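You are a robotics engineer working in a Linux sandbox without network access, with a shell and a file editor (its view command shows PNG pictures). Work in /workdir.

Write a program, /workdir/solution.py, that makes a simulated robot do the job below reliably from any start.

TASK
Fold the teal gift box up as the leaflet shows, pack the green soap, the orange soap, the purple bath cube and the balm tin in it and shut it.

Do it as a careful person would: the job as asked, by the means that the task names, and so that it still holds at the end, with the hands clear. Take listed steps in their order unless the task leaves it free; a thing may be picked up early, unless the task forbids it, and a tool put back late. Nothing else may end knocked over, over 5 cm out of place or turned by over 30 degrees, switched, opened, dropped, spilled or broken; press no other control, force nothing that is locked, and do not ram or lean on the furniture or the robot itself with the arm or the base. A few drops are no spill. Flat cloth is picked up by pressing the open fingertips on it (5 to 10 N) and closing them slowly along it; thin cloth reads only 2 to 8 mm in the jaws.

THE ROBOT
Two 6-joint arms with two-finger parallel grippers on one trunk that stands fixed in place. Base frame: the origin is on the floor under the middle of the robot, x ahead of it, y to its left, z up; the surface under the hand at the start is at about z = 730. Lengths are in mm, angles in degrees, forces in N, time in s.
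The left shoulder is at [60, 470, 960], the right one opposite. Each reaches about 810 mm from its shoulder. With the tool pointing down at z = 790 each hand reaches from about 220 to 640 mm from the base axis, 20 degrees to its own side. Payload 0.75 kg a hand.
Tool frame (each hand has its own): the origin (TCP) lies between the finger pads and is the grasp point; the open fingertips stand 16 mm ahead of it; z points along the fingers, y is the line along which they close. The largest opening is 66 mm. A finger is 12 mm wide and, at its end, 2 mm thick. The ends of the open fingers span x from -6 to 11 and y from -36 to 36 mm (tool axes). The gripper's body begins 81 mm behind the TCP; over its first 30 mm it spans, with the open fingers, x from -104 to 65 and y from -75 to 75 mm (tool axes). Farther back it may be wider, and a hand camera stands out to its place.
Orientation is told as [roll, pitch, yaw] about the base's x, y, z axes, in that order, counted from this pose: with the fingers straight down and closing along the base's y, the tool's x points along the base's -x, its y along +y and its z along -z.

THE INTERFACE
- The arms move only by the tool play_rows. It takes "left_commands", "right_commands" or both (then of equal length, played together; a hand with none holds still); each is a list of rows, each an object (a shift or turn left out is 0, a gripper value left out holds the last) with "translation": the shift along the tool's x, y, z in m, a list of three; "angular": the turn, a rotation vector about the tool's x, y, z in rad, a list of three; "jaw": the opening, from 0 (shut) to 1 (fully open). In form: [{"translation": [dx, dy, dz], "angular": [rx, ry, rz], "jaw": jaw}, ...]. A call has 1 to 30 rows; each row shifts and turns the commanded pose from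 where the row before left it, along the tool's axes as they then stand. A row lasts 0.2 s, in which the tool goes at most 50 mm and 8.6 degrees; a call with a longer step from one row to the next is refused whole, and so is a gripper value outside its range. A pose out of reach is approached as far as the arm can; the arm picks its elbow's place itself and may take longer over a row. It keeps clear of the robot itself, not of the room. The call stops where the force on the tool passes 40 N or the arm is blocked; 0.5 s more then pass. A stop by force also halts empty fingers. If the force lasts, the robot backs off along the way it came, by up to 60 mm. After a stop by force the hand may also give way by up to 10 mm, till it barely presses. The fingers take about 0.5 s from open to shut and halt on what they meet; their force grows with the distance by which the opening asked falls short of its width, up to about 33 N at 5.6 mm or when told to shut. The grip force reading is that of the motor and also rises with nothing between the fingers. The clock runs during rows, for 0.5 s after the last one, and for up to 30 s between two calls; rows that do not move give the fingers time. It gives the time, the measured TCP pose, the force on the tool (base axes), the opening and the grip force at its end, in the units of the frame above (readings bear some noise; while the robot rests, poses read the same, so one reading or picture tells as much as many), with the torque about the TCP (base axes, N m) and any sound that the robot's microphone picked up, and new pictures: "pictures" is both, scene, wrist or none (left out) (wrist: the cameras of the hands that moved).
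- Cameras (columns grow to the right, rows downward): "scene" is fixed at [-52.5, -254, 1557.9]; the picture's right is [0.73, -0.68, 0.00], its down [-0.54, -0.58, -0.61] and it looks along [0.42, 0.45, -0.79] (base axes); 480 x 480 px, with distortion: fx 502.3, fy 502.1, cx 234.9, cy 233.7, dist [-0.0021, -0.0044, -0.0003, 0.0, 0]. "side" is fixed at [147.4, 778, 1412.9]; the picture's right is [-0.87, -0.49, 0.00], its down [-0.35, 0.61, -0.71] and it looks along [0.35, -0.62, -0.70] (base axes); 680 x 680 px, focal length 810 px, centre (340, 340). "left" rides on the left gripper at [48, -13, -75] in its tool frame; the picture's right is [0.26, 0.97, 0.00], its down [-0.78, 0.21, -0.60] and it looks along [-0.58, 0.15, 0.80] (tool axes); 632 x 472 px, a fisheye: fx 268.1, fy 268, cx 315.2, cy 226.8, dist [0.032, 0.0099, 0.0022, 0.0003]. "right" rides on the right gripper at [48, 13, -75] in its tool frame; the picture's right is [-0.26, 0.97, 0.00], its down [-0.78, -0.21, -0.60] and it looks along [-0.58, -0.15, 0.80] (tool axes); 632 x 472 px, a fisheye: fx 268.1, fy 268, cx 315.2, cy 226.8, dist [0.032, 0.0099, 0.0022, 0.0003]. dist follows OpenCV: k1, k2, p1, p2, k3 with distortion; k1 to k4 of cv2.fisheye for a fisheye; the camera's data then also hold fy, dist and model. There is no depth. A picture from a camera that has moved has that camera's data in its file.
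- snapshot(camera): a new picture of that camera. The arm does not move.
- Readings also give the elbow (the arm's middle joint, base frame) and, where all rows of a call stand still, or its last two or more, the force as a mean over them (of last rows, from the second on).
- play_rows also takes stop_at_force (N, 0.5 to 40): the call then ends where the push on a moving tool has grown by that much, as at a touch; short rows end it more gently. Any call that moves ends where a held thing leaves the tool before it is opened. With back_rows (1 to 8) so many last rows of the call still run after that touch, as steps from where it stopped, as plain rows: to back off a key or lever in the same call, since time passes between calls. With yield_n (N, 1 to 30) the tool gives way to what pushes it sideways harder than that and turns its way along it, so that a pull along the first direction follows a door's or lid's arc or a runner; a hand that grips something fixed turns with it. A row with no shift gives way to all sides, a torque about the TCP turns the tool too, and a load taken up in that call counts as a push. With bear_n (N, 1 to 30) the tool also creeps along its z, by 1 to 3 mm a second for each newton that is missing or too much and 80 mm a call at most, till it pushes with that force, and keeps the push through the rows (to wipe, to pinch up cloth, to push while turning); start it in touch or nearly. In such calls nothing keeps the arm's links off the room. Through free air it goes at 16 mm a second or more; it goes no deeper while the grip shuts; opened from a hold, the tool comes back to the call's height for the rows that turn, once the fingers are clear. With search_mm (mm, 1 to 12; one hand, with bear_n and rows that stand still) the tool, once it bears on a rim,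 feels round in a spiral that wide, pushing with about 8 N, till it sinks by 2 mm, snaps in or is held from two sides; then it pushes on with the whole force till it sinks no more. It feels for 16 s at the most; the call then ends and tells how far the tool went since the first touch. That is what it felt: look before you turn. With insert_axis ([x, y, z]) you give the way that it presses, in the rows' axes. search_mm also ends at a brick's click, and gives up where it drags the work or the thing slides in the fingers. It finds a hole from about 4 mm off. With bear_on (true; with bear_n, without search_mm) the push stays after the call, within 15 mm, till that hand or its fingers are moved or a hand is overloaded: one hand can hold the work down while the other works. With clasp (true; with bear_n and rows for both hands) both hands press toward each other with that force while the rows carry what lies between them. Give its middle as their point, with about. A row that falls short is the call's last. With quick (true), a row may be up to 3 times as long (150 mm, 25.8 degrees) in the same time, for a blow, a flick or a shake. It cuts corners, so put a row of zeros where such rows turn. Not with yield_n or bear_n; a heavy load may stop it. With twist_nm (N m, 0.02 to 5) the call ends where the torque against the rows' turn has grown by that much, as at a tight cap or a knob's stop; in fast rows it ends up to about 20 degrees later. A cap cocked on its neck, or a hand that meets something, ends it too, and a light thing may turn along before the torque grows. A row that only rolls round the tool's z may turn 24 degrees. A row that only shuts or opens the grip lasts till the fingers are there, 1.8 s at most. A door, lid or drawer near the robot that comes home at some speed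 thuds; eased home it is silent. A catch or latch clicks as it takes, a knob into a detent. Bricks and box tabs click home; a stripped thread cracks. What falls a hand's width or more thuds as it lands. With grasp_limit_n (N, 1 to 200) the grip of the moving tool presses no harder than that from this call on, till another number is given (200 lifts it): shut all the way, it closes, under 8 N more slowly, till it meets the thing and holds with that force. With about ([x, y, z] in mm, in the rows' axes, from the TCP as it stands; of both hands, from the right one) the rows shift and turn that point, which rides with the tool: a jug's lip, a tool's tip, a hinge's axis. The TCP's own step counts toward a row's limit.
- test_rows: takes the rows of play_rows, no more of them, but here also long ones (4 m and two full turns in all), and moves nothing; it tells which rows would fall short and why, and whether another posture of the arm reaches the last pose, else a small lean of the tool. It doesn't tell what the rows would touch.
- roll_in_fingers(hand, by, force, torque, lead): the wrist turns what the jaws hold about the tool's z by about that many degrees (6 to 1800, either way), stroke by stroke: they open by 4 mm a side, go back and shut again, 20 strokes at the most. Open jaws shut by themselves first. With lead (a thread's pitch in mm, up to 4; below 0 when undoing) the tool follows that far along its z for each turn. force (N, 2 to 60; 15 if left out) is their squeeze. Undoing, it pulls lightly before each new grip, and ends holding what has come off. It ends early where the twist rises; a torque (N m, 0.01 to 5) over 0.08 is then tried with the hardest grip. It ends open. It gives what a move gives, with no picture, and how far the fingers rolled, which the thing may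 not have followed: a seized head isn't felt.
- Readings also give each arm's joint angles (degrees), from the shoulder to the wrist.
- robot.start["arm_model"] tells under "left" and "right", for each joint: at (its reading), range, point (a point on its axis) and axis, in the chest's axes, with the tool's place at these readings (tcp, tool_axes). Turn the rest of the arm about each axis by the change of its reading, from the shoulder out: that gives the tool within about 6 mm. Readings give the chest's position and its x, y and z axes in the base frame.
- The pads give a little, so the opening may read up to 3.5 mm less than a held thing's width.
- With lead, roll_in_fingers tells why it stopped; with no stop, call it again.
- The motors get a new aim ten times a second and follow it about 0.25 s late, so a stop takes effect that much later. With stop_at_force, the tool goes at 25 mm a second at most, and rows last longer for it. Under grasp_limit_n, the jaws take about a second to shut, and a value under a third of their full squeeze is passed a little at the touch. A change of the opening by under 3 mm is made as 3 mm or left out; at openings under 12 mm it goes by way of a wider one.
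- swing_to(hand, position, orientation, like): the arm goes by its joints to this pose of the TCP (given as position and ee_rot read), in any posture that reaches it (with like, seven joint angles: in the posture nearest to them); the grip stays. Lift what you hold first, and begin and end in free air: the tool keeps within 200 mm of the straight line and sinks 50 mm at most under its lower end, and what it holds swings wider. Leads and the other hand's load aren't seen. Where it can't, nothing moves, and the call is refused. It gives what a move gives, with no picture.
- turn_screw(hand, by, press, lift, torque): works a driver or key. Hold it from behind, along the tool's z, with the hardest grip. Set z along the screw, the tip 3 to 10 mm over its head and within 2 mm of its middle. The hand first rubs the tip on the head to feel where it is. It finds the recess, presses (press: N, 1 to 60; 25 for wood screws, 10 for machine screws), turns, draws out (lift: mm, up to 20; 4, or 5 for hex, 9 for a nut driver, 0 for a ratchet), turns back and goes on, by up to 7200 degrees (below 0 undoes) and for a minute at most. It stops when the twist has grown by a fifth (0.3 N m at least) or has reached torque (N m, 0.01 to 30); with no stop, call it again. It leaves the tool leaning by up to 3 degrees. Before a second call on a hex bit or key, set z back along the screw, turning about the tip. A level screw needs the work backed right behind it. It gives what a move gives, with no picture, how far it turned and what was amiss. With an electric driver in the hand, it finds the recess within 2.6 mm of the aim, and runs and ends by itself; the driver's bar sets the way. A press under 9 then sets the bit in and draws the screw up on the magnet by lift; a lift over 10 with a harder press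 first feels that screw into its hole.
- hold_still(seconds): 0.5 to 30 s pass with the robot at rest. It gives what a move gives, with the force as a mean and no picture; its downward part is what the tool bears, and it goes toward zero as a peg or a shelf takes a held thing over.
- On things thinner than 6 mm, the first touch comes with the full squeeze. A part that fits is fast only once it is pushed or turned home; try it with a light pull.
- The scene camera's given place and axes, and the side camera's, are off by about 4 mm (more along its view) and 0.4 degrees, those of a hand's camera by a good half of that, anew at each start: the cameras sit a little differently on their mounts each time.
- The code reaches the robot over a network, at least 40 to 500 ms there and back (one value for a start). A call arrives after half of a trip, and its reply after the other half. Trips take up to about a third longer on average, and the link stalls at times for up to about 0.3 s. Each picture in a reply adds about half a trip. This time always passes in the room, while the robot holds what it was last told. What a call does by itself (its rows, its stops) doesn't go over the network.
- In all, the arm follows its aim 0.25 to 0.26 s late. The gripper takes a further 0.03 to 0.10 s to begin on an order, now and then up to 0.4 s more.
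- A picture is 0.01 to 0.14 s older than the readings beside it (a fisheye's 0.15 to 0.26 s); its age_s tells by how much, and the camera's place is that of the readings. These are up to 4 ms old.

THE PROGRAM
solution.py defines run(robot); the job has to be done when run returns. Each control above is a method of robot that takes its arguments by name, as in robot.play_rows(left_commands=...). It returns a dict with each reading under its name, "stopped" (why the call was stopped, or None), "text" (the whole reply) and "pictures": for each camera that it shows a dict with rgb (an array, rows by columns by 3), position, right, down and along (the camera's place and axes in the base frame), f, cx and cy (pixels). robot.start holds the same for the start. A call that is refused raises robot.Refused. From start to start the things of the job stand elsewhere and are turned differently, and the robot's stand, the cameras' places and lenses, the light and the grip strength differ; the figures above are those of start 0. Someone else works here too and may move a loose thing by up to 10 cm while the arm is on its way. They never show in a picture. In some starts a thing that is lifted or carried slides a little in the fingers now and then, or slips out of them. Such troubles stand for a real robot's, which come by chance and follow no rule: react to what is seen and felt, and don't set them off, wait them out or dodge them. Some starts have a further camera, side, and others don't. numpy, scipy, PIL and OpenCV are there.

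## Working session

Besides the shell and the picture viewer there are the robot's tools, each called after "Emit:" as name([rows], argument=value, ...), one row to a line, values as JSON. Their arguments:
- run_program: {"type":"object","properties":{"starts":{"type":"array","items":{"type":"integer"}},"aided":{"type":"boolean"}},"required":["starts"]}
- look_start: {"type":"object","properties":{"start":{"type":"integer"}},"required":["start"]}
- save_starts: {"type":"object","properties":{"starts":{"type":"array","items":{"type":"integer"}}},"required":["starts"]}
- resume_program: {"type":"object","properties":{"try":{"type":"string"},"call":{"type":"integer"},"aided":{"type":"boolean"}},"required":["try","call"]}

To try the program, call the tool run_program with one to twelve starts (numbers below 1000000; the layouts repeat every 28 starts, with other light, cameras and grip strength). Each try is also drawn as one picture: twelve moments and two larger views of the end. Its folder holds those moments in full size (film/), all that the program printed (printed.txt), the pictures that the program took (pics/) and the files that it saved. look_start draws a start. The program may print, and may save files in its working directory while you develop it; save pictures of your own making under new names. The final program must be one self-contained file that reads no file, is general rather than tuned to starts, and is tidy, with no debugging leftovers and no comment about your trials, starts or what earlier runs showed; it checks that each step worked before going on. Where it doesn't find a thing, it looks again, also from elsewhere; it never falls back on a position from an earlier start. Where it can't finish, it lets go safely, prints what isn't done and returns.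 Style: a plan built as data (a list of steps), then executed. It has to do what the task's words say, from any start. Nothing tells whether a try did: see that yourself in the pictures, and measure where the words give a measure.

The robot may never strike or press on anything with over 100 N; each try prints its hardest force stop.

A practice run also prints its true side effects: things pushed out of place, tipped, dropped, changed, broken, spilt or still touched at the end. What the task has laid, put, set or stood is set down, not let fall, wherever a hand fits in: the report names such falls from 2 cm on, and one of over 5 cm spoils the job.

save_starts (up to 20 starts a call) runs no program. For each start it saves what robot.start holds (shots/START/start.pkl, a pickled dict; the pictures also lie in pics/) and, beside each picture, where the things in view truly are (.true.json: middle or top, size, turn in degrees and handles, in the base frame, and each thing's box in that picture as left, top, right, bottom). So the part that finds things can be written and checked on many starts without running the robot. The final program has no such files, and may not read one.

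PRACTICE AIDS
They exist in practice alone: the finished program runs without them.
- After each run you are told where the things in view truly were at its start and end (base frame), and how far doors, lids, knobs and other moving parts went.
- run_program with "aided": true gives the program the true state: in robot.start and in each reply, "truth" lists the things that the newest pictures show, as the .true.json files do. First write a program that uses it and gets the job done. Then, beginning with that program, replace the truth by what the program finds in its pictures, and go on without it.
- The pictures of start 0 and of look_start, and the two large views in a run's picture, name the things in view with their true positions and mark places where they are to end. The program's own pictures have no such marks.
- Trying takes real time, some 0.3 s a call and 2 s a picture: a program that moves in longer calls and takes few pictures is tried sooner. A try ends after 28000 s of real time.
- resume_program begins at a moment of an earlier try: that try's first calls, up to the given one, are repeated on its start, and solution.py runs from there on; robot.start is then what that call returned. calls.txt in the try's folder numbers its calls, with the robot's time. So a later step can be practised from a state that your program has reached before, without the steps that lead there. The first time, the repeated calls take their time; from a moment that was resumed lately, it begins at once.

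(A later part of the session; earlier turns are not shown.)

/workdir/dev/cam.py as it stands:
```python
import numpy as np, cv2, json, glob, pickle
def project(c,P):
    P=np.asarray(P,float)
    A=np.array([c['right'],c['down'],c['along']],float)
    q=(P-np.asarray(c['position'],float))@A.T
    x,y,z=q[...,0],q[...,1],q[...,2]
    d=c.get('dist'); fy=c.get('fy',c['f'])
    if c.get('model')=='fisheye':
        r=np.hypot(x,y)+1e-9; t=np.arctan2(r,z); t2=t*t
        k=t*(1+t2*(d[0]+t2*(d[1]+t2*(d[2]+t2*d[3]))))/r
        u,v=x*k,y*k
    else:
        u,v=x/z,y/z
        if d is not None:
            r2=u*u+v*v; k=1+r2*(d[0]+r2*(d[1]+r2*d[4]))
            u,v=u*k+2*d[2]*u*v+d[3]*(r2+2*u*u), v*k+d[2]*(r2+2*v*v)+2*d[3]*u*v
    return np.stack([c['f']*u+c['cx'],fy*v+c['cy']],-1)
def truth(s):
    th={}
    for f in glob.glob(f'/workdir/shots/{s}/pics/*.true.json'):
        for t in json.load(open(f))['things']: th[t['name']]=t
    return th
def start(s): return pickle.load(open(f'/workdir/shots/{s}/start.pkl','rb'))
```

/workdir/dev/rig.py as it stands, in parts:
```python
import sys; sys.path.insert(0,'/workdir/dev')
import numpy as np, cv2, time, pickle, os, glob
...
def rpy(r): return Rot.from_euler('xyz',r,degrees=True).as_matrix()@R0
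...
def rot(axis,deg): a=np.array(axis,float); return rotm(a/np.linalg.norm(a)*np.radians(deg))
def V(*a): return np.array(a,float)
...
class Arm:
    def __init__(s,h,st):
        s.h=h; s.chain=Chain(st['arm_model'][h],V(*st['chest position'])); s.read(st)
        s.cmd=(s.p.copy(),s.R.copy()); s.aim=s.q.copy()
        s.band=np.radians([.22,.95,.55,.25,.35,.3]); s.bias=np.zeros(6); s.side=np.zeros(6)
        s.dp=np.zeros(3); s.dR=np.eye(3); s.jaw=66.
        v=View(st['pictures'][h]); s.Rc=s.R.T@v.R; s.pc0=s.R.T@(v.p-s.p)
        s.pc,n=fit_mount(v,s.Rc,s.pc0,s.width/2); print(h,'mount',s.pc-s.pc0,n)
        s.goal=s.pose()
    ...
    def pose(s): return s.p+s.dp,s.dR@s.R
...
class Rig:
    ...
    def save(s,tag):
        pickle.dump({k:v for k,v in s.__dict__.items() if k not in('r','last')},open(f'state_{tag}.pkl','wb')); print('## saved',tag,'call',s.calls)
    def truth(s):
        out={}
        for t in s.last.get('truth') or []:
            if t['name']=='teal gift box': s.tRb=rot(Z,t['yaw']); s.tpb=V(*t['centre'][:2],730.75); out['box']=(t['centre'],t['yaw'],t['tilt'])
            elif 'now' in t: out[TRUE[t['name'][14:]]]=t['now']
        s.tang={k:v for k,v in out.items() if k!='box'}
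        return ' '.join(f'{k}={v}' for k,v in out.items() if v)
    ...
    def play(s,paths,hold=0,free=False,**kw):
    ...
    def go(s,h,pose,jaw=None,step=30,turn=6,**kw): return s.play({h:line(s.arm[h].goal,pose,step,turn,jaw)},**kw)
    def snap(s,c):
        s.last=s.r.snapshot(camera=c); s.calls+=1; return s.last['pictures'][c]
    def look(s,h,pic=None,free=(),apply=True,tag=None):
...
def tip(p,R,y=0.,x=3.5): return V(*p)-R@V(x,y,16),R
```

Emit:
run_program(starts=[24], aided=true)

```text
start 24: the program ran to its end; ended at 31 s after 22 calls; force stops 0; side effects: none; picture: runs/006_start24/film.png
truly, at the start (base frame, mm): teal gift box middle [494.0, 263.0, 731.0], turned -8.0 degrees; green soap middle [410.0, -122.0, 747.0], turned 88.0 degrees; teal gift box inside top [494.0, 264.0, 732.0], turned -8.0 degrees; orange soap middle [502.0, -45.0, 747.0], turned 81.0 degrees; purple bath cube middle [419.0, -36.0, 747.0], turned 90.0 degrees; balm tin middle [493.0, -130.0, 747.0], turned 84.0 degrees; teal gift box left front ear middle [366.0, 193.0, 731.0], turned to -0.0 degrees (shut 90.0, open 0.0); bamboo soap board middle [456.0, -83.0, 734.0], turned 84.0 degrees; teal gift box left side middle [377.0, 279.0, 731.0], turned to -0.0 degrees (shut 90.0, open 0.0); teal gift box front wall middle [483.0, 177.0, 731.0], turned to -0.0 degrees (shut 90.0, open 0.0); teal gift box wall top middle [479.0, 148.0, 731.0], turned to 0.0 degrees (shut 90.0, open 0.0); teal gift box inner wall middle [475.0, 119.0, 731.0], turned to 0.0 degrees (shut 90.0, open 0.0); teal gift box left back ear middle [389.0, 364.0, 731.0], turned to 0.0 degrees (shut 90.0, open 0.0); teal gift box back wall middle [506.0, 349.0, 731.0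], turned to -0.0 degrees (shut 90.0, open 0.0); teal gift box right front ear middle [599.0, 161.0, 731.0], turned to -0.0 degrees (shut 90.0, open 0.0); teal gift box right side middle [611.0, 247.0, 731.0], turned to -0.0 degrees (shut 90.0, open 0.0)
truly, at the end (base frame, mm): teal gift box middle [499.0, 258.0, 731.0], turned -8.0 degrees; green soap middle [410.0, -122.0, 747.0], turned 88.0 degrees; teal gift box inside top [499.0, 260.0, 732.0], turned -8.0 degrees; orange soap middle [502.0, -45.0, 747.0], turned 81.0 degrees; purple bath cube middle [419.0, -36.0, 747.0], turned 90.0 degrees; balm tin middle [493.0, -130.0, 747.0], turned 84.0 degrees; teal gift box left side middle [382.0, 275.0, 731.0], turned to 0.1 degrees (shut 90.0, open 0.0); teal gift box left front ear middle [370.0, 189.0, 731.0], turned to 0.0 degrees (shut 90.0, open 0.0); teal gift box left back ear middle [395.0, 360.0, 731.0], turned to 0.0 degrees (shut 90.0, open 0.0); teal gift box front wall middle [487.0, 173.0, 731.0], turned to 0.0 degrees (shut 90.0, open 0.0); teal gift box back wall middle [512.0, 344.0, 731.0], turned to -0.0 degrees (shut 90.0, open 0.0); teal gift box wall top middle [483.0, 143.0, 731.0], turned to 0.0 degrees (shut 90.0, open 0.0); teal gift box left lid wing middle [417.0, 445.0, 731.0], turned to 0.0 degrees (shut 90.0, open 0.0); teal gift box inner wall middle [479.0, 115.0, 731.0], turned to 0.0 degrees (shut 90.0, open 0.0); teal gift box lid middle [523.0, 426.0, 731.0], turned to 0.0 degrees (shut 90.0, open 0.0); teal gift box right side middle [616.0, 242.0, 731.0], turned to 0.0 degrees (shut 90.0, open 0.0)
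truly, parts that move: teal gift box left front ear turns from 90 (shut) to 0 (open) degrees: -0 at the start, -0 to -0 on the way, 0 at the end; teal gift box left side turns from 90 (shut) to 0 (open) degrees: -0 at the start, -0 to 0.1 on the way, 0.1 at the end; teal gift box front wall turns from 90 (shut) to 0 (open) degrees: -0 at the start, -0 to -0 on the way, 0 at the end; teal gift box wall top turns from 90 (shut) to 0 (open) degrees: 0 at the start, 0 to 0 on the way, 0 at the end; teal gift box inner wall turns from 90 (shut) to 0 (open) degrees: 0 at the start, 0 to 0 on the way, 0 at the end; teal gift box left back ear turns from 90 (shut) to 0 (open) degrees: 0 at the start, 0 to 0 on the way, 0 at the end; teal gift box back wall turns from 90 (shut) to 0 (open) degrees: -0 at the start, -0 to -0 on the way, -0 at the end; teal gift box right front ear turns from 90 (shut) to 0 (open) degrees: -0 at the start, -0 to -0 on the way, -0 at the end
0.4 -90. ] tips z 0.6 0.9 change [-3.5  1.4  0.2] [ 0.1 -0.1 -0. ] n 98 0.15 {}
15 t20.0 left goal [-117.    -3.5    7. ] err [ 3.3 -2.9  9.6] [-0.6 -0.6  0.1] F [-14.5   6.3  24.4] w 64.8 0.1 box=([499.0, 259.0, 731.0], -8.0, 0)
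  look left true in box [-119.8   -3.5   16.5] [  0.7  -0.6 -90.1] tips z 0.1 0.9 change [-6.1  2.8 -0. ] [ 0.  -0.1 -0.2] n 99 0.18 {}
16 t21.5 left goal [-117.    -3.5    4. ] err [ 7.  -4.2 12. ] [-0.8 -1.2  0.1] F [-13.9   6.5  26.7] w 64.7 0.2 box=([503.0, 257.0, 731.0], -7.0, 0) side-=0.1
  look left true in box [-119.9   -3.6   16.2] [  1.1  -0.8 -90.1] tips z -0.4 0.8 change [-9.9  4.1  0.3] [ 0.1  0.1 -0.3] n 99 0.18 {}
17 t23.0 left goal [-117.    -3.5    7. ] err [ 6.3 -4.4  9.6] [-0.8 -1.  -0.2] F [-3.4  0.9  4.4] w 65.9 0.0 box=([503.0, 257.0, 731.0], -8.0, 0) side-=0.1
  look left true in box [-120.5   -3.4   16.3] [  1.1  -0.8 -90.4] tips z -0.3 0.9 change [-9.8  4.4 -0.3] [ 0.  -0.1 -0.3] n 99 0.18 {}
18 t24.4 left goal [-117.    -3.5   10. ] err [ 6.1 -4.3  6.6] [-0.7 -0.9 -0.3] F [ 5.3 -2.2 -0.8] w 65.9 0.0 box=([503.0, 257.0, 731.0], -8.0, 0) side-=0.1
  look left true in box [-120.5   -3.5   16.3] [  1.   -0.7 -90.5] tips z -0.3 0.8 change [-9.6  4.3 -0.3] [-0.  -0.1 -0.2] n 99 0.15 {}
19 t25.9 left goal [-117.    -3.5   13. ] err [ 5.2 -3.6  3.7] [-0.7 -0.8 -0.4] F [ 9.4 -4.3 -2.9] w 65.9 0.1 box=([502.0, 257.0, 731.0], -8.0, 0) side-=0.1
  look left true in box [-120.6   -3.4   16.4] [  0.9  -0.7 -90.5] tips z -0.1 0.9 change [-8.8  3.7 -0.2] [ 0.  -0.1 -0.1] n 100 0.18 {}
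20 t27.5 left goal [-117.    -3.5   16. ] err [ 1.7 -2.5  1.2] [-0.3  0.  -0.5] F [ 8.1 -3.6 -5.7] w 65.9 0.0 box=([500.0, 258.0, 731.0], -8.0, 0) side-=0.1
  look left true in box [-121.2   -3.    17.1] [  0.1  -0.3 -90.1] tips z 1.0 1.1 change [-5.9  3.  -0.1] [-0.  -0.1  0.3] n 98 0.2 {}
21 t29.0 left goal [-117.    -3.5   19. ] err [-1.4 -0.7 -0.3] [-0.   0.3  0. ] F [ 7.8 -3.6 -7. ] w 65.9 0.0 box=([499.0, 258.0, 731.0], -8.0, 0) side-=0.1
  look left true in box [-123.8   -1.4   18.5] [ -0.3  -0.1 -89.7] tips z 2.6 2.3 change [-5.5  2.8 -0.2] [-0.1 -0.1  0.3] n 101 0.17 {}
22 t30.5 left goal [-117.    -3.5   22. ] err [-2.5 -0.1 -1.1] [0.2 0.6 0. ] F [ 4.5 -2.1 -7.2] w 65.9 0.1 box=([499.0, 258.0, 731.0], -8.0, 0) side-=0.1
  look left true in box [-125.    -0.4   20.6] [ -0.6   0.2 -89.6] tips z 5.0 4.3 change [-5.5  3.2 -0.2] [-0.   0.   0.4] n 101 0.18 {}
[1.2 9.4 4.8 1.  3.3 3.3] [ 0.9 -0.1 -0.9 -2.2  0.2  0.5]
## saved a call 22
```

```bash
cd /workdir; cut -c1-200 runs/006_start24/printed.txt | head -24
```

```text
left mount [ 0.5 -1.9 -2.1] 44
right mount [1.7 0.7 0.5] 28
1 t4.2 left goal [-117.    -3.5  136. ] err [-0.5 -1.  -1.1] [-0.4  0.3  0.4] F [ 2.4 -2.1  4.3] w 65.9 0.1 
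  look left true in box [-116.8   -1.1  134.5] [  0.1   1.4 -93. ] tips z 118.5 118.7 change [ 0.7  3.4 -0.3] [ 1.8 -0.5 -3.4] n 133 0.11 {}
3 t5.9 left goal [-117.    -3.5   66. ] err [-0.8  0.7  0.4] [-0.1  0.2 -0.1] F [ 2.9 -2.1  3.9] w 65.9 0.0 
  look left true in box [-118.8   -3.8   65.5] [ -0.2  -0.4 -90.4] tips z 49.6 49.4 change [-0.9 -1.  -0.9] [-0.4  0.  -0.3] n 103 0.14 {}
5 t7.9 left goal [-117.    -3.5   31. ] err [-0.4  1.2 -0.5] [-0.2 -0.1  0.2] F [ 3.2 -0.9  2.9] w 65.9 0.0 
  look left true in box [-117.5   -2.    31.5] [ -0.2  -0.3 -89.9] tips z 15.7 15.4 change [-0.1  0.2  1. ] [-0.1  0.3 -0.2] n 106 0.16 {}
7 t9.2 left goal [-117.    -3.5   24. ] err [-2.7  0.9 -1.4] [0.3 0.4 0.2] F [0.7 0.6 4.9] w 65.9 0.1 
  look left true in box [-119.7   -2.7   22.5] [ -0.5   0.3 -89.9] tips z 6.8 6.2 change [ 0.  -0.1 -0.2] [-0.   0.1 -0. ] n 100 0.19 {}
9 t11.0 left goal [-117.    -3.5   21. ] err [-3.  -0.  -2.7] [0.1 0.5 0.2] F [-3.3  1.8  4. ] w 65.9 0.1 box=([494.0, 263.0, 731.0], -8.0, 0)
  look left true in box [-120.2   -3.7   18.1] [ -0.5   0.1 -89.8] tips z 2.4 1.8 change [-0.2 -0.2 -0.2] [ 0. -0. -0.] n 99 0.18 {}
10 t12.4 left goal [-117.    -3.5   18. ] err [-2.8 -0.4 -0.8] [0.1 0.5 0.2] F [-5.1  1.8  7.6] w 65.7 0.0 box=([494.0, 263.0, 731.0], -8.0, 0)
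  look left true in box [-120.    -3.5   17.3] [ -0.4   0.1 -89.9] tips z 1.5 1.0 change [-0.1  0.4  0.1] [-0.  -0.1 -0.1] n 97 0.17 {}
11 t13.9 left goal [-117.    -3.5   16. ] err [-0.8 -1.4  1. ] [-0.3 -0.1  0. ] F [-2.7  1.5 10.9] w 65.5 0.0 box=([496.0, 261.0, 731.0], -8.0, 0)
  look left true in box [-120.1   -3.8   16.8] [  0.1  -0.3 -90. ] tips z 0.7 0.9 change [-2.3  1.2 -0.1] [ 0.  -0.1 -0. ] n 98 0.17 {}
12 t15.4 left goal [-117.    -3.5   14. ] err [-0.6 -1.4  3. ] [-0.3 -0.1  0. ] F [-7.6  3.5 13.7] w 65.4 0.1 box=([496.0, 261.0, 731.0], -8.0, 0)
  look left true in box [-120.    -3.7   16.8] [  0.2  -0.3 -90. ] tips z 0.7 0.9 change [-2.4  1.2 -0.2] [ 0.  -0.1 -0.1] n 98 0.2 {}
13 t16.9 left goal [-117.    -3.5   12. ] err [-0.1 -1.5  4.7] [-0.3 -0.1  0. ] F [-9.9  4.6 18.3] w 65.0 0.1 box=([496.0, 261.0, 731.0], -8.0, 0)
  look left true in box [-119.8   -3.7   16.7] [  0.2  -0.4 -90. ] tips z 0.6 0.8 change [-2.8  1.3  0.1] [-0.  -0.2 -0. ] n 97 0.16 {}
14 t18.4 left goal [-117.    -3.5   10. ] err [ 0.8 -1.6  6.6] [-0.4 -0.2  0. ] F [-14.1   6.1  21.4] w 65.0 0.0 box=([497.0, 260.0, 731.0], -8.0, 0)
  look left true in box [-119.8   -3.7   16.8] [  0.3  -0.4 -90. ] tips z 0.6 0.9 change [-3.5  1.4  0.2] [ 0.1 -0.1 -0. ] n 98 0.15 {}
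15 t20.0 left goal [-117.    -3.5    7. ] err [ 3.3 -2.9  9.6] [-0.6 -0.6  0.1] F [-14.5   6.3  24.4] w 64.8 0.1 box=([499.0, 259.0, 731.0], -8.0, 0)
  look left true in box [-119.8   -3.5   16.5] [  0.7  -0.6 -90.1] tips z 0.1 0.9 change [-6.1  2.8 -0. ] [ 0.  -0.1 -0.2] n 99 0.18 {}
```

```bash
cd /workdir; cat >> dev/rig.py <<'E'
def settle(g,h,pose,tol=1.,tries=3,look=True,**kw):
    a=g.arm[h]
    for i in range(tries):
        g.go(h,pose,free=True,**kw)
        if look: g.look(h)
        if np.linalg.norm(a.pose()[0]-pose[0])<tol: break
        a.bias+=.6*(a.aim-a.q)
def about(pose,c,axis,deg):
    Q=rot(axis,deg); return V(*c)+Q@(pose[0]-V(*c)),Q@pose[1]
def arc(g,pose,c,axis,a0,a1,step=5,jaw=None):
    n=max(1,int(np.ceil(abs(a1-a0)/step)))
    return [(*g.W(*about(pose,c,axis,u)),jaw) for u in np.linspace(a0,a1,n+1)[1:]]
E
cat > dev/sheet.py <<'E'
import sys,glob,cv2,numpy as np,json
sys.path.insert(0,'/workdir/dev')
from cam import project
# sheet.py run cam first last [cols] [x y z half]
run=sorted(glob.glob(f'/workdir/runs/{sys.argv[1]}*'))[-1]; cams=sys.argv[2].split(','); a,b=int(sys.argv[3]),int(sys.argv[4]); cols=int(sys.argv[5]) if len(sys.argv)>5 else 4
W=1600//cols; out=[]
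for f in sorted(glob.glob(run+'/pics/*.png')):
    n,c=f.split('/')[-1][:-4].split('_')
    if c not in cams or not a<=int(n)<=b: continue
    im=cv2.imread(f)
    if c in('left','right'): im=im[::-1,::-1][:,40:-40]
    elif len(sys.argv)>6:
        cd=json.load(open(f[:-4]+'.json')); P=np.array(sys.argv[6:9],float); u=project(cd,P); r=int(float(sys.argv[9])*cd['f']/np.linalg.norm(P-cd['position']))
        im=cv2.getRectSubPix(im,(2*r,int(1.6*r)),(float(u[0]),float(u[1])))
    im=cv2.resize(im,(W,int(W*.8)),interpolation=cv2.INTER_CUBIC if im.shape[1]<W else cv2.INTER_AREA); cv2.putText(im,n,(4,18),0,.6,(0,0,255),2); out.append(im)
while len(out)%cols: out.append(out[0]*0)
cv2.imwrite('/tmp/m0.png',np.vstack([np.hstack(out[i:i+cols]) for i in range(0,len(out),cols)])); print(run,len(out))
E
cat > solution.py <<'E'
import sys; sys.path.insert(0,'/workdir/dev')
from rig import *
def run(robot):
    g=Rig(robot); L='left'; a=g.arm[L]
    R=rpy([0,0,-90]); g.quiet=True
    at=lambda x,z,R=R,y=0: g.W(*tip((x,y,z),R))
    g.go(L,at(-116,60),free=True); g.look(L)
    settle(g,L,at(-115.5,7),step=15); g.quiet=False
    g.go(L,at(-115.5,-3),step=4,hold=1); g.look(L,apply=False); g.save('down')
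    P=tip((-115.5,0,-3),R)
    g.go(L,g.W(*P),jaw=54,hold=5,grasp_limit_n=4,pictures='wrist'); g.look(L,g.last['pictures'][L],apply=False)
    c=(-84,0,-3)
    for a0,a1 in((0,5),(5,15),(15,30),(30,45)):
        g.play({L:arc(g,P,c,Y,a0,a1,2.5)},pictures='wrist'); g.snap('side')
    P=about(P,c,Y,45)
    g.go(L,g.W(*P),jaw=66,hold=3,pictures='wrist'); g.snap('side')
    g.go(L,g.W(P[0]+V(-10,0,60),P[1]),pictures='wrist'); g.snap('side')
    robot.hold_still(seconds=10); g.snap('side'); print(g.truth())
E
```

```text
(no output)
```

Emit:
run_program(starts=[24], aided=true)

```text
start 24: the program ran to its end; ended at 42 s after 25 calls; force stops 0; side effects: gift box is still touched; picture: runs/007_start24/film.png
truly, at the start (base frame, mm): teal gift box middle [494.0, 263.0, 731.0], turned -8.0 degrees; green soap middle [410.0, -122.0, 747.0], turned 88.0 degrees; teal gift box inside top [494.0, 264.0, 732.0], turned -8.0 degrees; orange soap middle [502.0, -45.0, 747.0], turned 81.0 degrees; purple bath cube middle [419.0, -36.0, 747.0], turned 90.0 degrees; balm tin middle [493.0, -130.0, 747.0], turned 84.0 degrees; teal gift box left front ear middle [366.0, 193.0, 731.0], turned to -0.0 degrees (shut 90.0, open 0.0); bamboo soap board middle [456.0, -83.0, 734.0], turned 84.0 degrees; teal gift box left side middle [377.0, 279.0, 731.0], turned to -0.0 degrees (shut 90.0, open 0.0); teal gift box front wall middle [483.0, 177.0, 731.0], turned to -0.0 degrees (shut 90.0, open 0.0); teal gift box wall top middle [479.0, 148.0, 731.0], turned to 0.0 degrees (shut 90.0, open 0.0); teal gift box inner wall middle [475.0, 119.0, 731.0], turned to 0.0 degrees (shut 90.0, open 0.0); teal gift box left back ear middle [389.0, 364.0,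 731.0], turned to 0.0 degrees (shut 90.0, open 0.0); teal gift box back wall middle [506.0, 349.0, 731.0], turned to -0.0 degrees (shut 90.0, open 0.0); teal gift box right front ear middle [599.0, 161.0, 731.0], turned to -0.0 degrees (shut 90.0, open 0.0); teal gift box right side middle [611.0, 247.0, 731.0], turned to -0.0 degrees (shut 90.0, open 0.0)
truly, at the end (base frame, mm): teal gift box middle [481.0, 265.0, 810.0], turned -8.0 degrees; green soap middle [410.0, -122.0, 747.0], turned 88.0 degrees; teal gift box inside top [481.0, 266.0, 811.0], turned -8.0 degrees; orange soap middle [502.0, -45.0, 747.0], turned 81.0 degrees; purple bath cube middle [419.0, -36.0, 747.0], turned 90.0 degrees; balm tin middle [493.0, -130.0, 747.0], turned 84.0 degrees; teal gift box left side middle [371.0, 281.0, 772.0], turned to 0.8 degrees (shut 90.0, open 0.0); teal gift box left front ear middle [360.0, 195.0, 771.0], turned to 0.1 degrees (shut 90.0, open 0.0); teal gift box left back ear middle [382.0, 366.0, 774.0], turned to 0.1 degrees (shut 90.0, open 0.0); teal gift box front wall middle [470.0, 179.0, 808.0], turned to -0.0 degrees (shut 90.0, open 0.0); teal gift box back wall middle [493.0, 351.0, 810.0], turned to -2.5 degrees (shut 90.0, open 0.0); teal gift box wall top middle [466.0, 150.0, 808.0], turned to 0.0 degrees (shut 90.0, open 0.0); teal gift box inner wall middle [462.0, 122.0, 807.0], turned to 0.0 degrees (shut 90.0, open 0.0); teal gift box left lid wing middle [405.0, 450.0, 773.0], turned to 0.4 degrees (shut 90.0, open 0.0); teal gift box lid middle [505.0, 433.0, 808.0], turned to -0.9 degrees (shut 90.0, open 0.0); teal gift box right side middle [592.0, 250.0, 848.0], turned to -0.0 degrees (shut 90.0, open 0.0)
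truly, parts that move: teal gift box left front ear turns from 90 (shut) to 0 (open) degrees: -0 at the start, -0 to 0.1 on the way, 0.1 at the end; teal gift box left side turns from 90 (shut) to 0 (open) degrees: -0 at the start, -0 to 0.8 on the way, 0.8 at the end; teal gift box front wall turns from 90 (shut) to 0 (open) degrees: -0 at the start, -0 to -0 on the way, -0 at the end; teal gift box wall top turns from 90 (shut) to 0 (open) degrees: 0 at the start, 0 to 0 on the way, 0 at the end; teal gift box inner wall turns from 90 (shut) to 0 (open) degrees: 0 at the start, 0 to 0 on the way, 0 at the end; teal gift box left back ear turns from 90 (shut) to 0 (open) degrees: 0 at the start, 0 to 0.1 on the way, 0.1 at the end; teal gift box back wall turns from 90 (shut) to 0 (open) degrees: -0 at the start, -2.5 to -0 on the way, -2.5 at the end; teal gift box right front ear turns from 90 (shut) to 0 (open) degrees: -0 at the start, -0 to -0 on the way, -0 at the end
left mount [ 0.5 -1.9 -2.1] 44
right mount [1.7 0.7 0.5] 28
  look left true in box [-116.2   -1.3   74.1] [ -0.3   1.4 -93.4] tips z 58.4 58.0 change [ 0.2  3.  -0.5] [ 1.5 -0.3 -3.7] n 108 0.16 {}
  look left true in box [-116.7   -3.8   22.8] [ -0.2  -0.4 -89.8] tips z 6.9 6.7 change [-0.6 -0.7 -0.4] [-0.2  0.1 -0. ] n 101 0.17 {}
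  look left true in box [-116.9   -2.3   22.9] [ -0.3   0.  -90. ] tips z 7.1 6.7 change [ 0.1 -0.1  0.7] [ 0.   0.  -0.1] n 103 0.18 {}
  look left true in box [-116.1   -2.4   22. ] [ -0.2   0.  -89.9] tips z 6.1 5.9 change [-0.2 -0.1 -0.1] [-0.  0. -0.] n 102 0.15 {}
9 t10.9 left goal [-115.5   -3.5   13. ] err [ 2.2 -0.6  3.8] [ 0.1 -0.4 -0. ] F [-9.3  4.6 10.9] w 65.5 0.0 
  look left true in box [-116.8   -2.5   16.5] [  0.5   0.1 -90. ] tips z 0.3 0.8 change [-3.5  1.6 -0.3] [-0.1 -0.   0. ] n 95 0.17 {}
## saved down call 10
11 t18.0 left goal [-115.5   -3.5   13. ] err [ 4.9 -1.8  3.5] [-0.2 -0.8  0.1] F [-6.8  3.2  9.6] w 59.2 4.1 box=([499.0, 259.0, 731.0], -8.0, 0) side-=0.1
  look left true in box [-115.3   -2.5   16.4] [  0.9  -0.2 -89.9] tips z -0.0 0.8 change [-4.7  2.8 -0.1] [ 0. -0. -0.] n 95 0.2 {}
12 t19.9 left goal [-114.    -3.5   15.7] err [ 5.2 -2.7  3.4] [-0.3 -0.6 -0.7] F [-8.   3.2  6.7] w 53.8 1.3 box=([498.0, 259.0, 731.0], -8.0, 0)
14 t21.9 left goal [-110.3   -3.5   20.6] err [ 4.1 -4.1  3.1] [-0.1 -0.7 -0.8] F [-8.1  3.   6.2] w 53.8 0.2 box=([497.0, 259.0, 731.0], -8.0, 0)
16 t24.3 left goal [-103.3   -3.5   26.6] err [ 3.  -4.3  2.6] [-0.2 -0.7 -0.9] F [-10.7   1.6   4.5] w 53.5 0.1 box=([496.0, 260.0, 731.0], -8.0, 0)
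18 t26.7 left goal [-95.   -3.5  30.6] err [ 2.  -3.6  2.3] [ 0.1 -0.7 -0.7] F [-12.3   3.    6.9] w 53.3 0.0 box=([496.0, 260.0, 731.0], -8.0, 0)
20 t28.9 left goal [-95.   -3.5  30.6] err [ 0.3 -3.7  5.6] [ 0.4  0.3 -0.2] F [-15.1   3.   12.6] w 64.4 0.0 box=([497.0, 260.0, 731.0], -8.0, 0) side-=0.1 fear-=0.1 bear-=0.1 wing-=0.1
22 t30.6 left goal [-105.    -3.5   90.6] err [-1.  -0.8 -4.6] [ 0.7  0.6 -0.1] F [13.1 -2.7 -6.8] w 65.9 0.0 box=([486.0, 265.0, 795.0], -8.0, 10) side-=0.8 fear-=0.1 bear-=0.1 back=-2.1 wing-=0.4 lid=-0.6
box=([481.0, 265.0, 810.0], -8.0, 19) side-=0.8 fear-=0.1 bear-=0.1 back=-2.5 wing-=0.4 lid=-0.9
```

```bash
cd /workdir; python3 dev/sheet.py 007 left,side 10 25 4 400 270 760 140
```

```text
/workdir/runs/007_start24 16
```

View /tmp/m0.png

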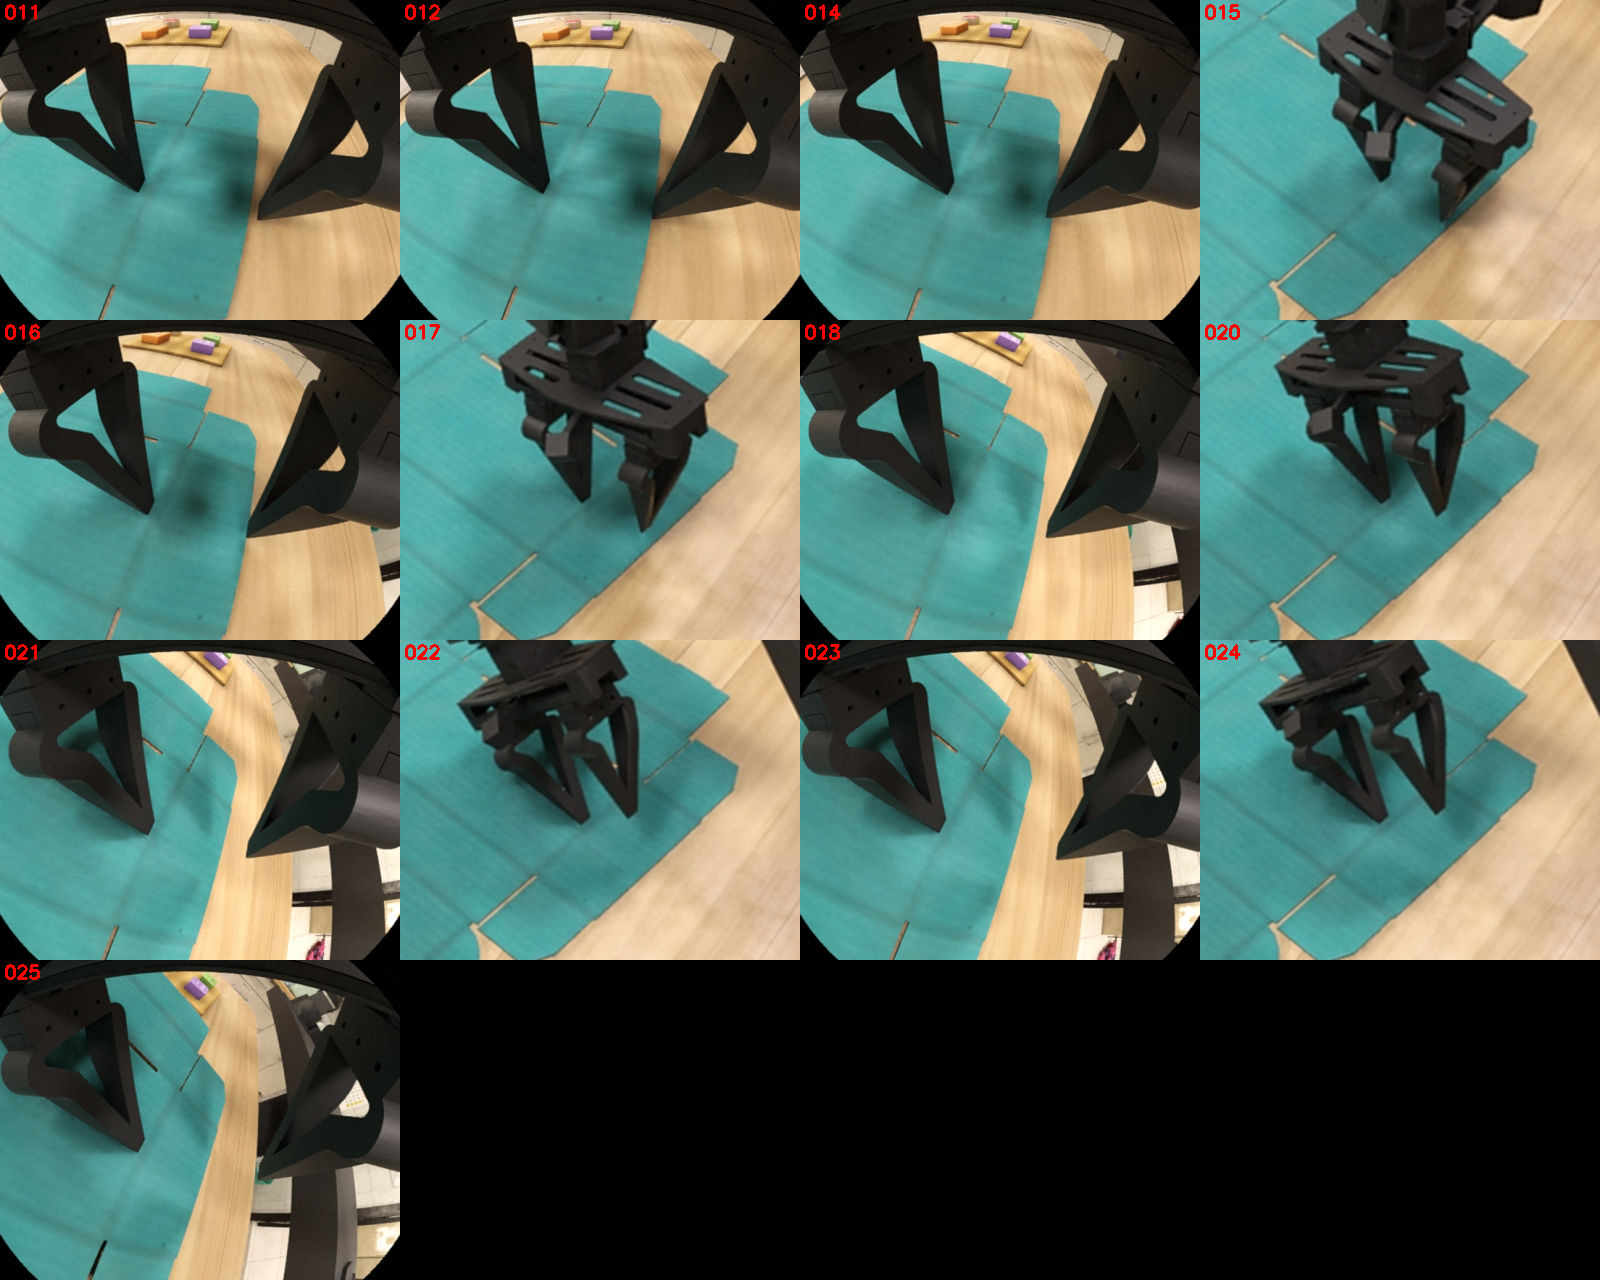

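```bash
cd /workdir; ls runs/007_start24/pics/*.png | tr '\n' ' '; python3 -c "
import cv2,numpy as np
d='runs/007_start24/pics/'
ims=[cv2.resize(cv2.imread(d+f'{i:03d}_left.png')[::-1,::-1][215:335,195:275],None,fx=4,fy=4,interpolation=cv2.INTER_CUBIC) for i in (11,14,21,23,25)]
b=[cv2.resize(cv2.imread(d+f)[200:600,0:533],(800,600),interpolation=cv2.INTER_CUBIC) for f in ('026_side.png',)]+[cv2.resize(cv2.imread(d+'028_side.png')[200:600,0:533],(800,600),interpolation=cv2.INTER_CUBIC)]
cv2.imwrite('/tmp/m0.png',np.vstack([np.hstack(ims),np.hstack(b)]))
"
```

```text
runs/007_start24/pics/000_left.png runs/007_start24/pics/000_right.png runs/007_start24/pics/000_scene.png runs/007_start24/pics/000_side.png runs/007_start24/pics/002_left.png runs/007_start24/pics/005_left.png runs/007_start24/pics/007_left.png runs/007_start24/pics/009_left.png runs/007_start24/pics/011_left.png runs/007_start24/pics/012_left.png runs/007_start24/pics/014_left.png runs/007_start24/pics/015_side.png runs/007_start24/pics/016_left.png runs/007_start24/pics/017_side.png runs/007_start24/pics/018_left.png runs/007_start24/pics/020_side.png runs/007_start24/pics/021_left.png runs/007_start24/pics/022_side.png runs/007_start24/pics/023_left.png runs/007_start24/pics/024_side.png runs/007_start24/pics/025_left.png runs/007_start24/pics/027_side.png runs/007_start24/pics/030_side.png [ WARN:0@0.123] global loadsave.cpp:275 findDecoder imread_('runs/007_start24/pics/026_side.png'): can't open/read file: check file path/integrity
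Traceback (most recent call last):
  File "<string>", line 5, in <module>
    b=[cv2.resize(cv2.imread(d+f)[200:600,0:533],(800,600),interpolation=cv2.INTER_CUBIC) for f in ('026_side.png',)]+[cv2.resize(cv2.imread(d+'028_side.png')[200:600,0:533],(800,600),interpolation=cv2.INTER_CUBIC)]
                  ~~~~~~~~~~~~~~~^^^^^^^^^^^^^^^
TypeError: 'NoneType' object is not subscriptable
```

View /tmp/m0.png

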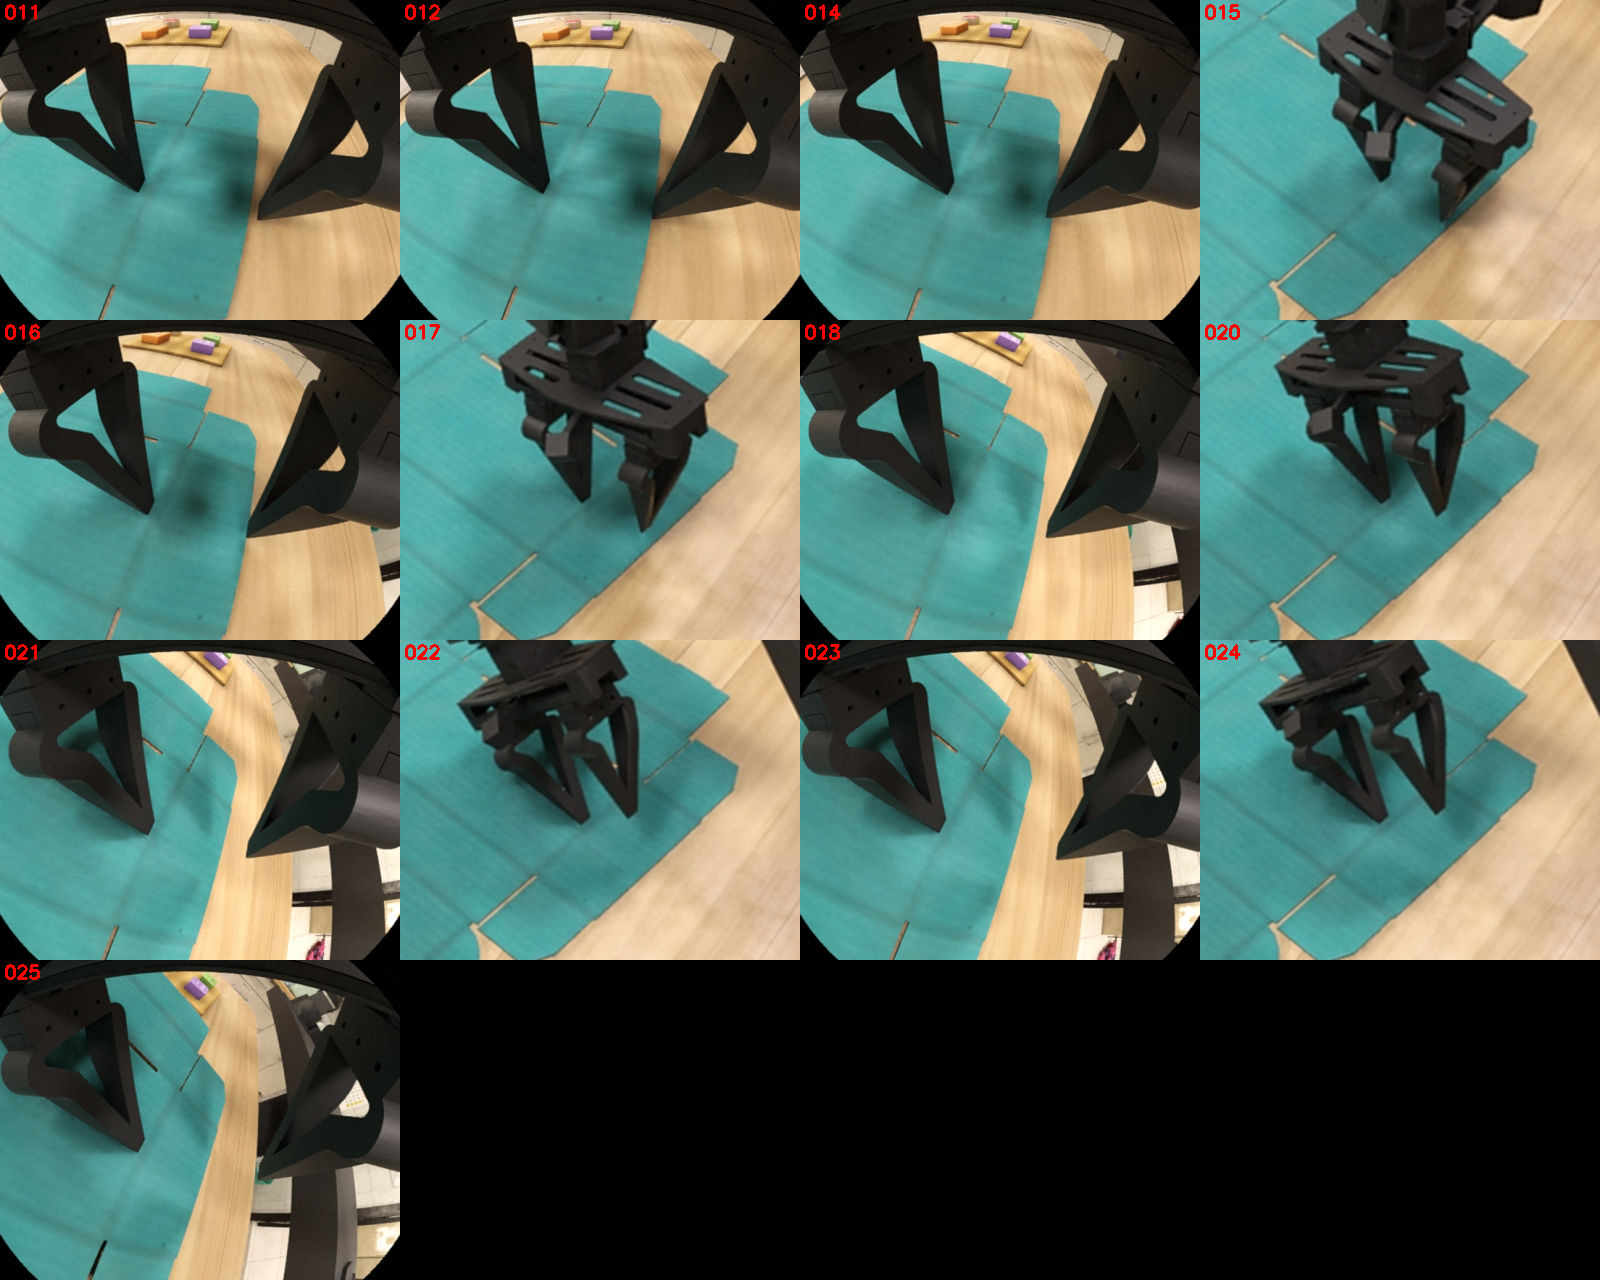

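```bash
cd /workdir; python3 -c "
import cv2,numpy as np
d='runs/007_start24/pics/'
ims=[(255*(cv2.resize(cv2.imread(d+f'{i:03d}_left.png')[::-1,::-1][235:305,205:285],None,fx=4,fy=4,interpolation=cv2.INTER_CUBIC)/255.)**.6).astype(np.uint8) for i in (11,14,21,23,25)]
ims2=[(255*(cv2.resize(cv2.imread(d+f'{i:03d}_left.png')[::-1,::-1][270:340,360:440],None,fx=4,fy=4,interpolation=cv2.INTER_CUBIC)/255.)**.6).astype(np.uint8) for i in (11,12,14,16,18)]
cv2.imwrite('/tmp/m0.png',np.vstack([np.hstack(ims),np.hstack(ims2)]))
"
```

```text
(no output)
```

View /tmp/m0.png

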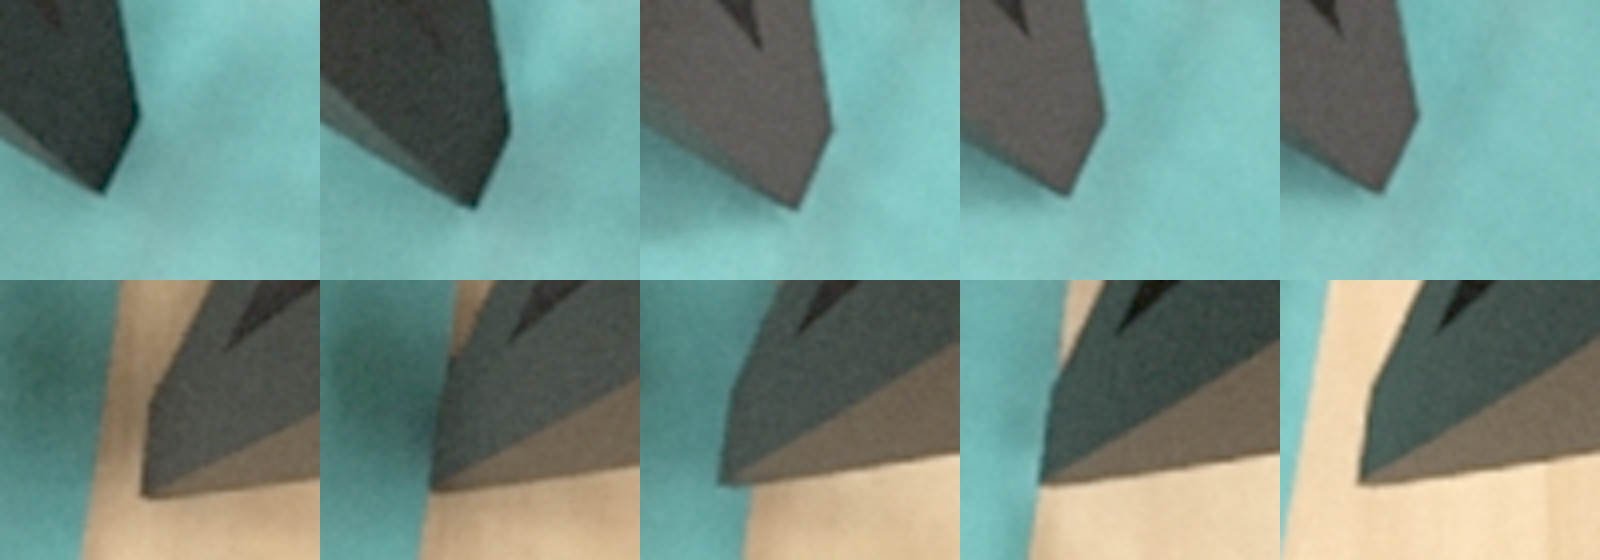

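```bash
cd /workdir; cat > solution.py <<'E'
import sys; sys.path.insert(0,'/workdir/dev')
from rig import *
def run(robot):
    g=Rig(robot); L='left'; a=g.arm[L]
    R=rpy([0,0,-90]); g.quiet=True
    at=lambda x,z,R=R,y=0: g.W(*tip((x,y,z),R))
    g.go(L,at(0,60),free=True); g.look(L)
    for tilt,depth,jaw in((0,6,66),(20,3,66),(45,3,66),(45,6,66),(-45,6,66),(45,6,0)):
        Rt=rot(Y,tilt)@R; y=np.sign(tilt)*jaw/2
        P=lambda z:g.W(*tip((0,0,z),Rt,y))
        g.quiet=True; g.go(L,P(25),jaw=jaw,free=True,hold=2); g.look(L); g.go(L,P(8),free=True); g.quiet=False
        g.go(L,P(-depth),step=4,hold=1,pictures='wrist'); g.look(L,g.last['pictures'][L],apply=False)
        g.go(L,P(20),step=8,pictures='wrist')
E
```

```text
(no output)
```

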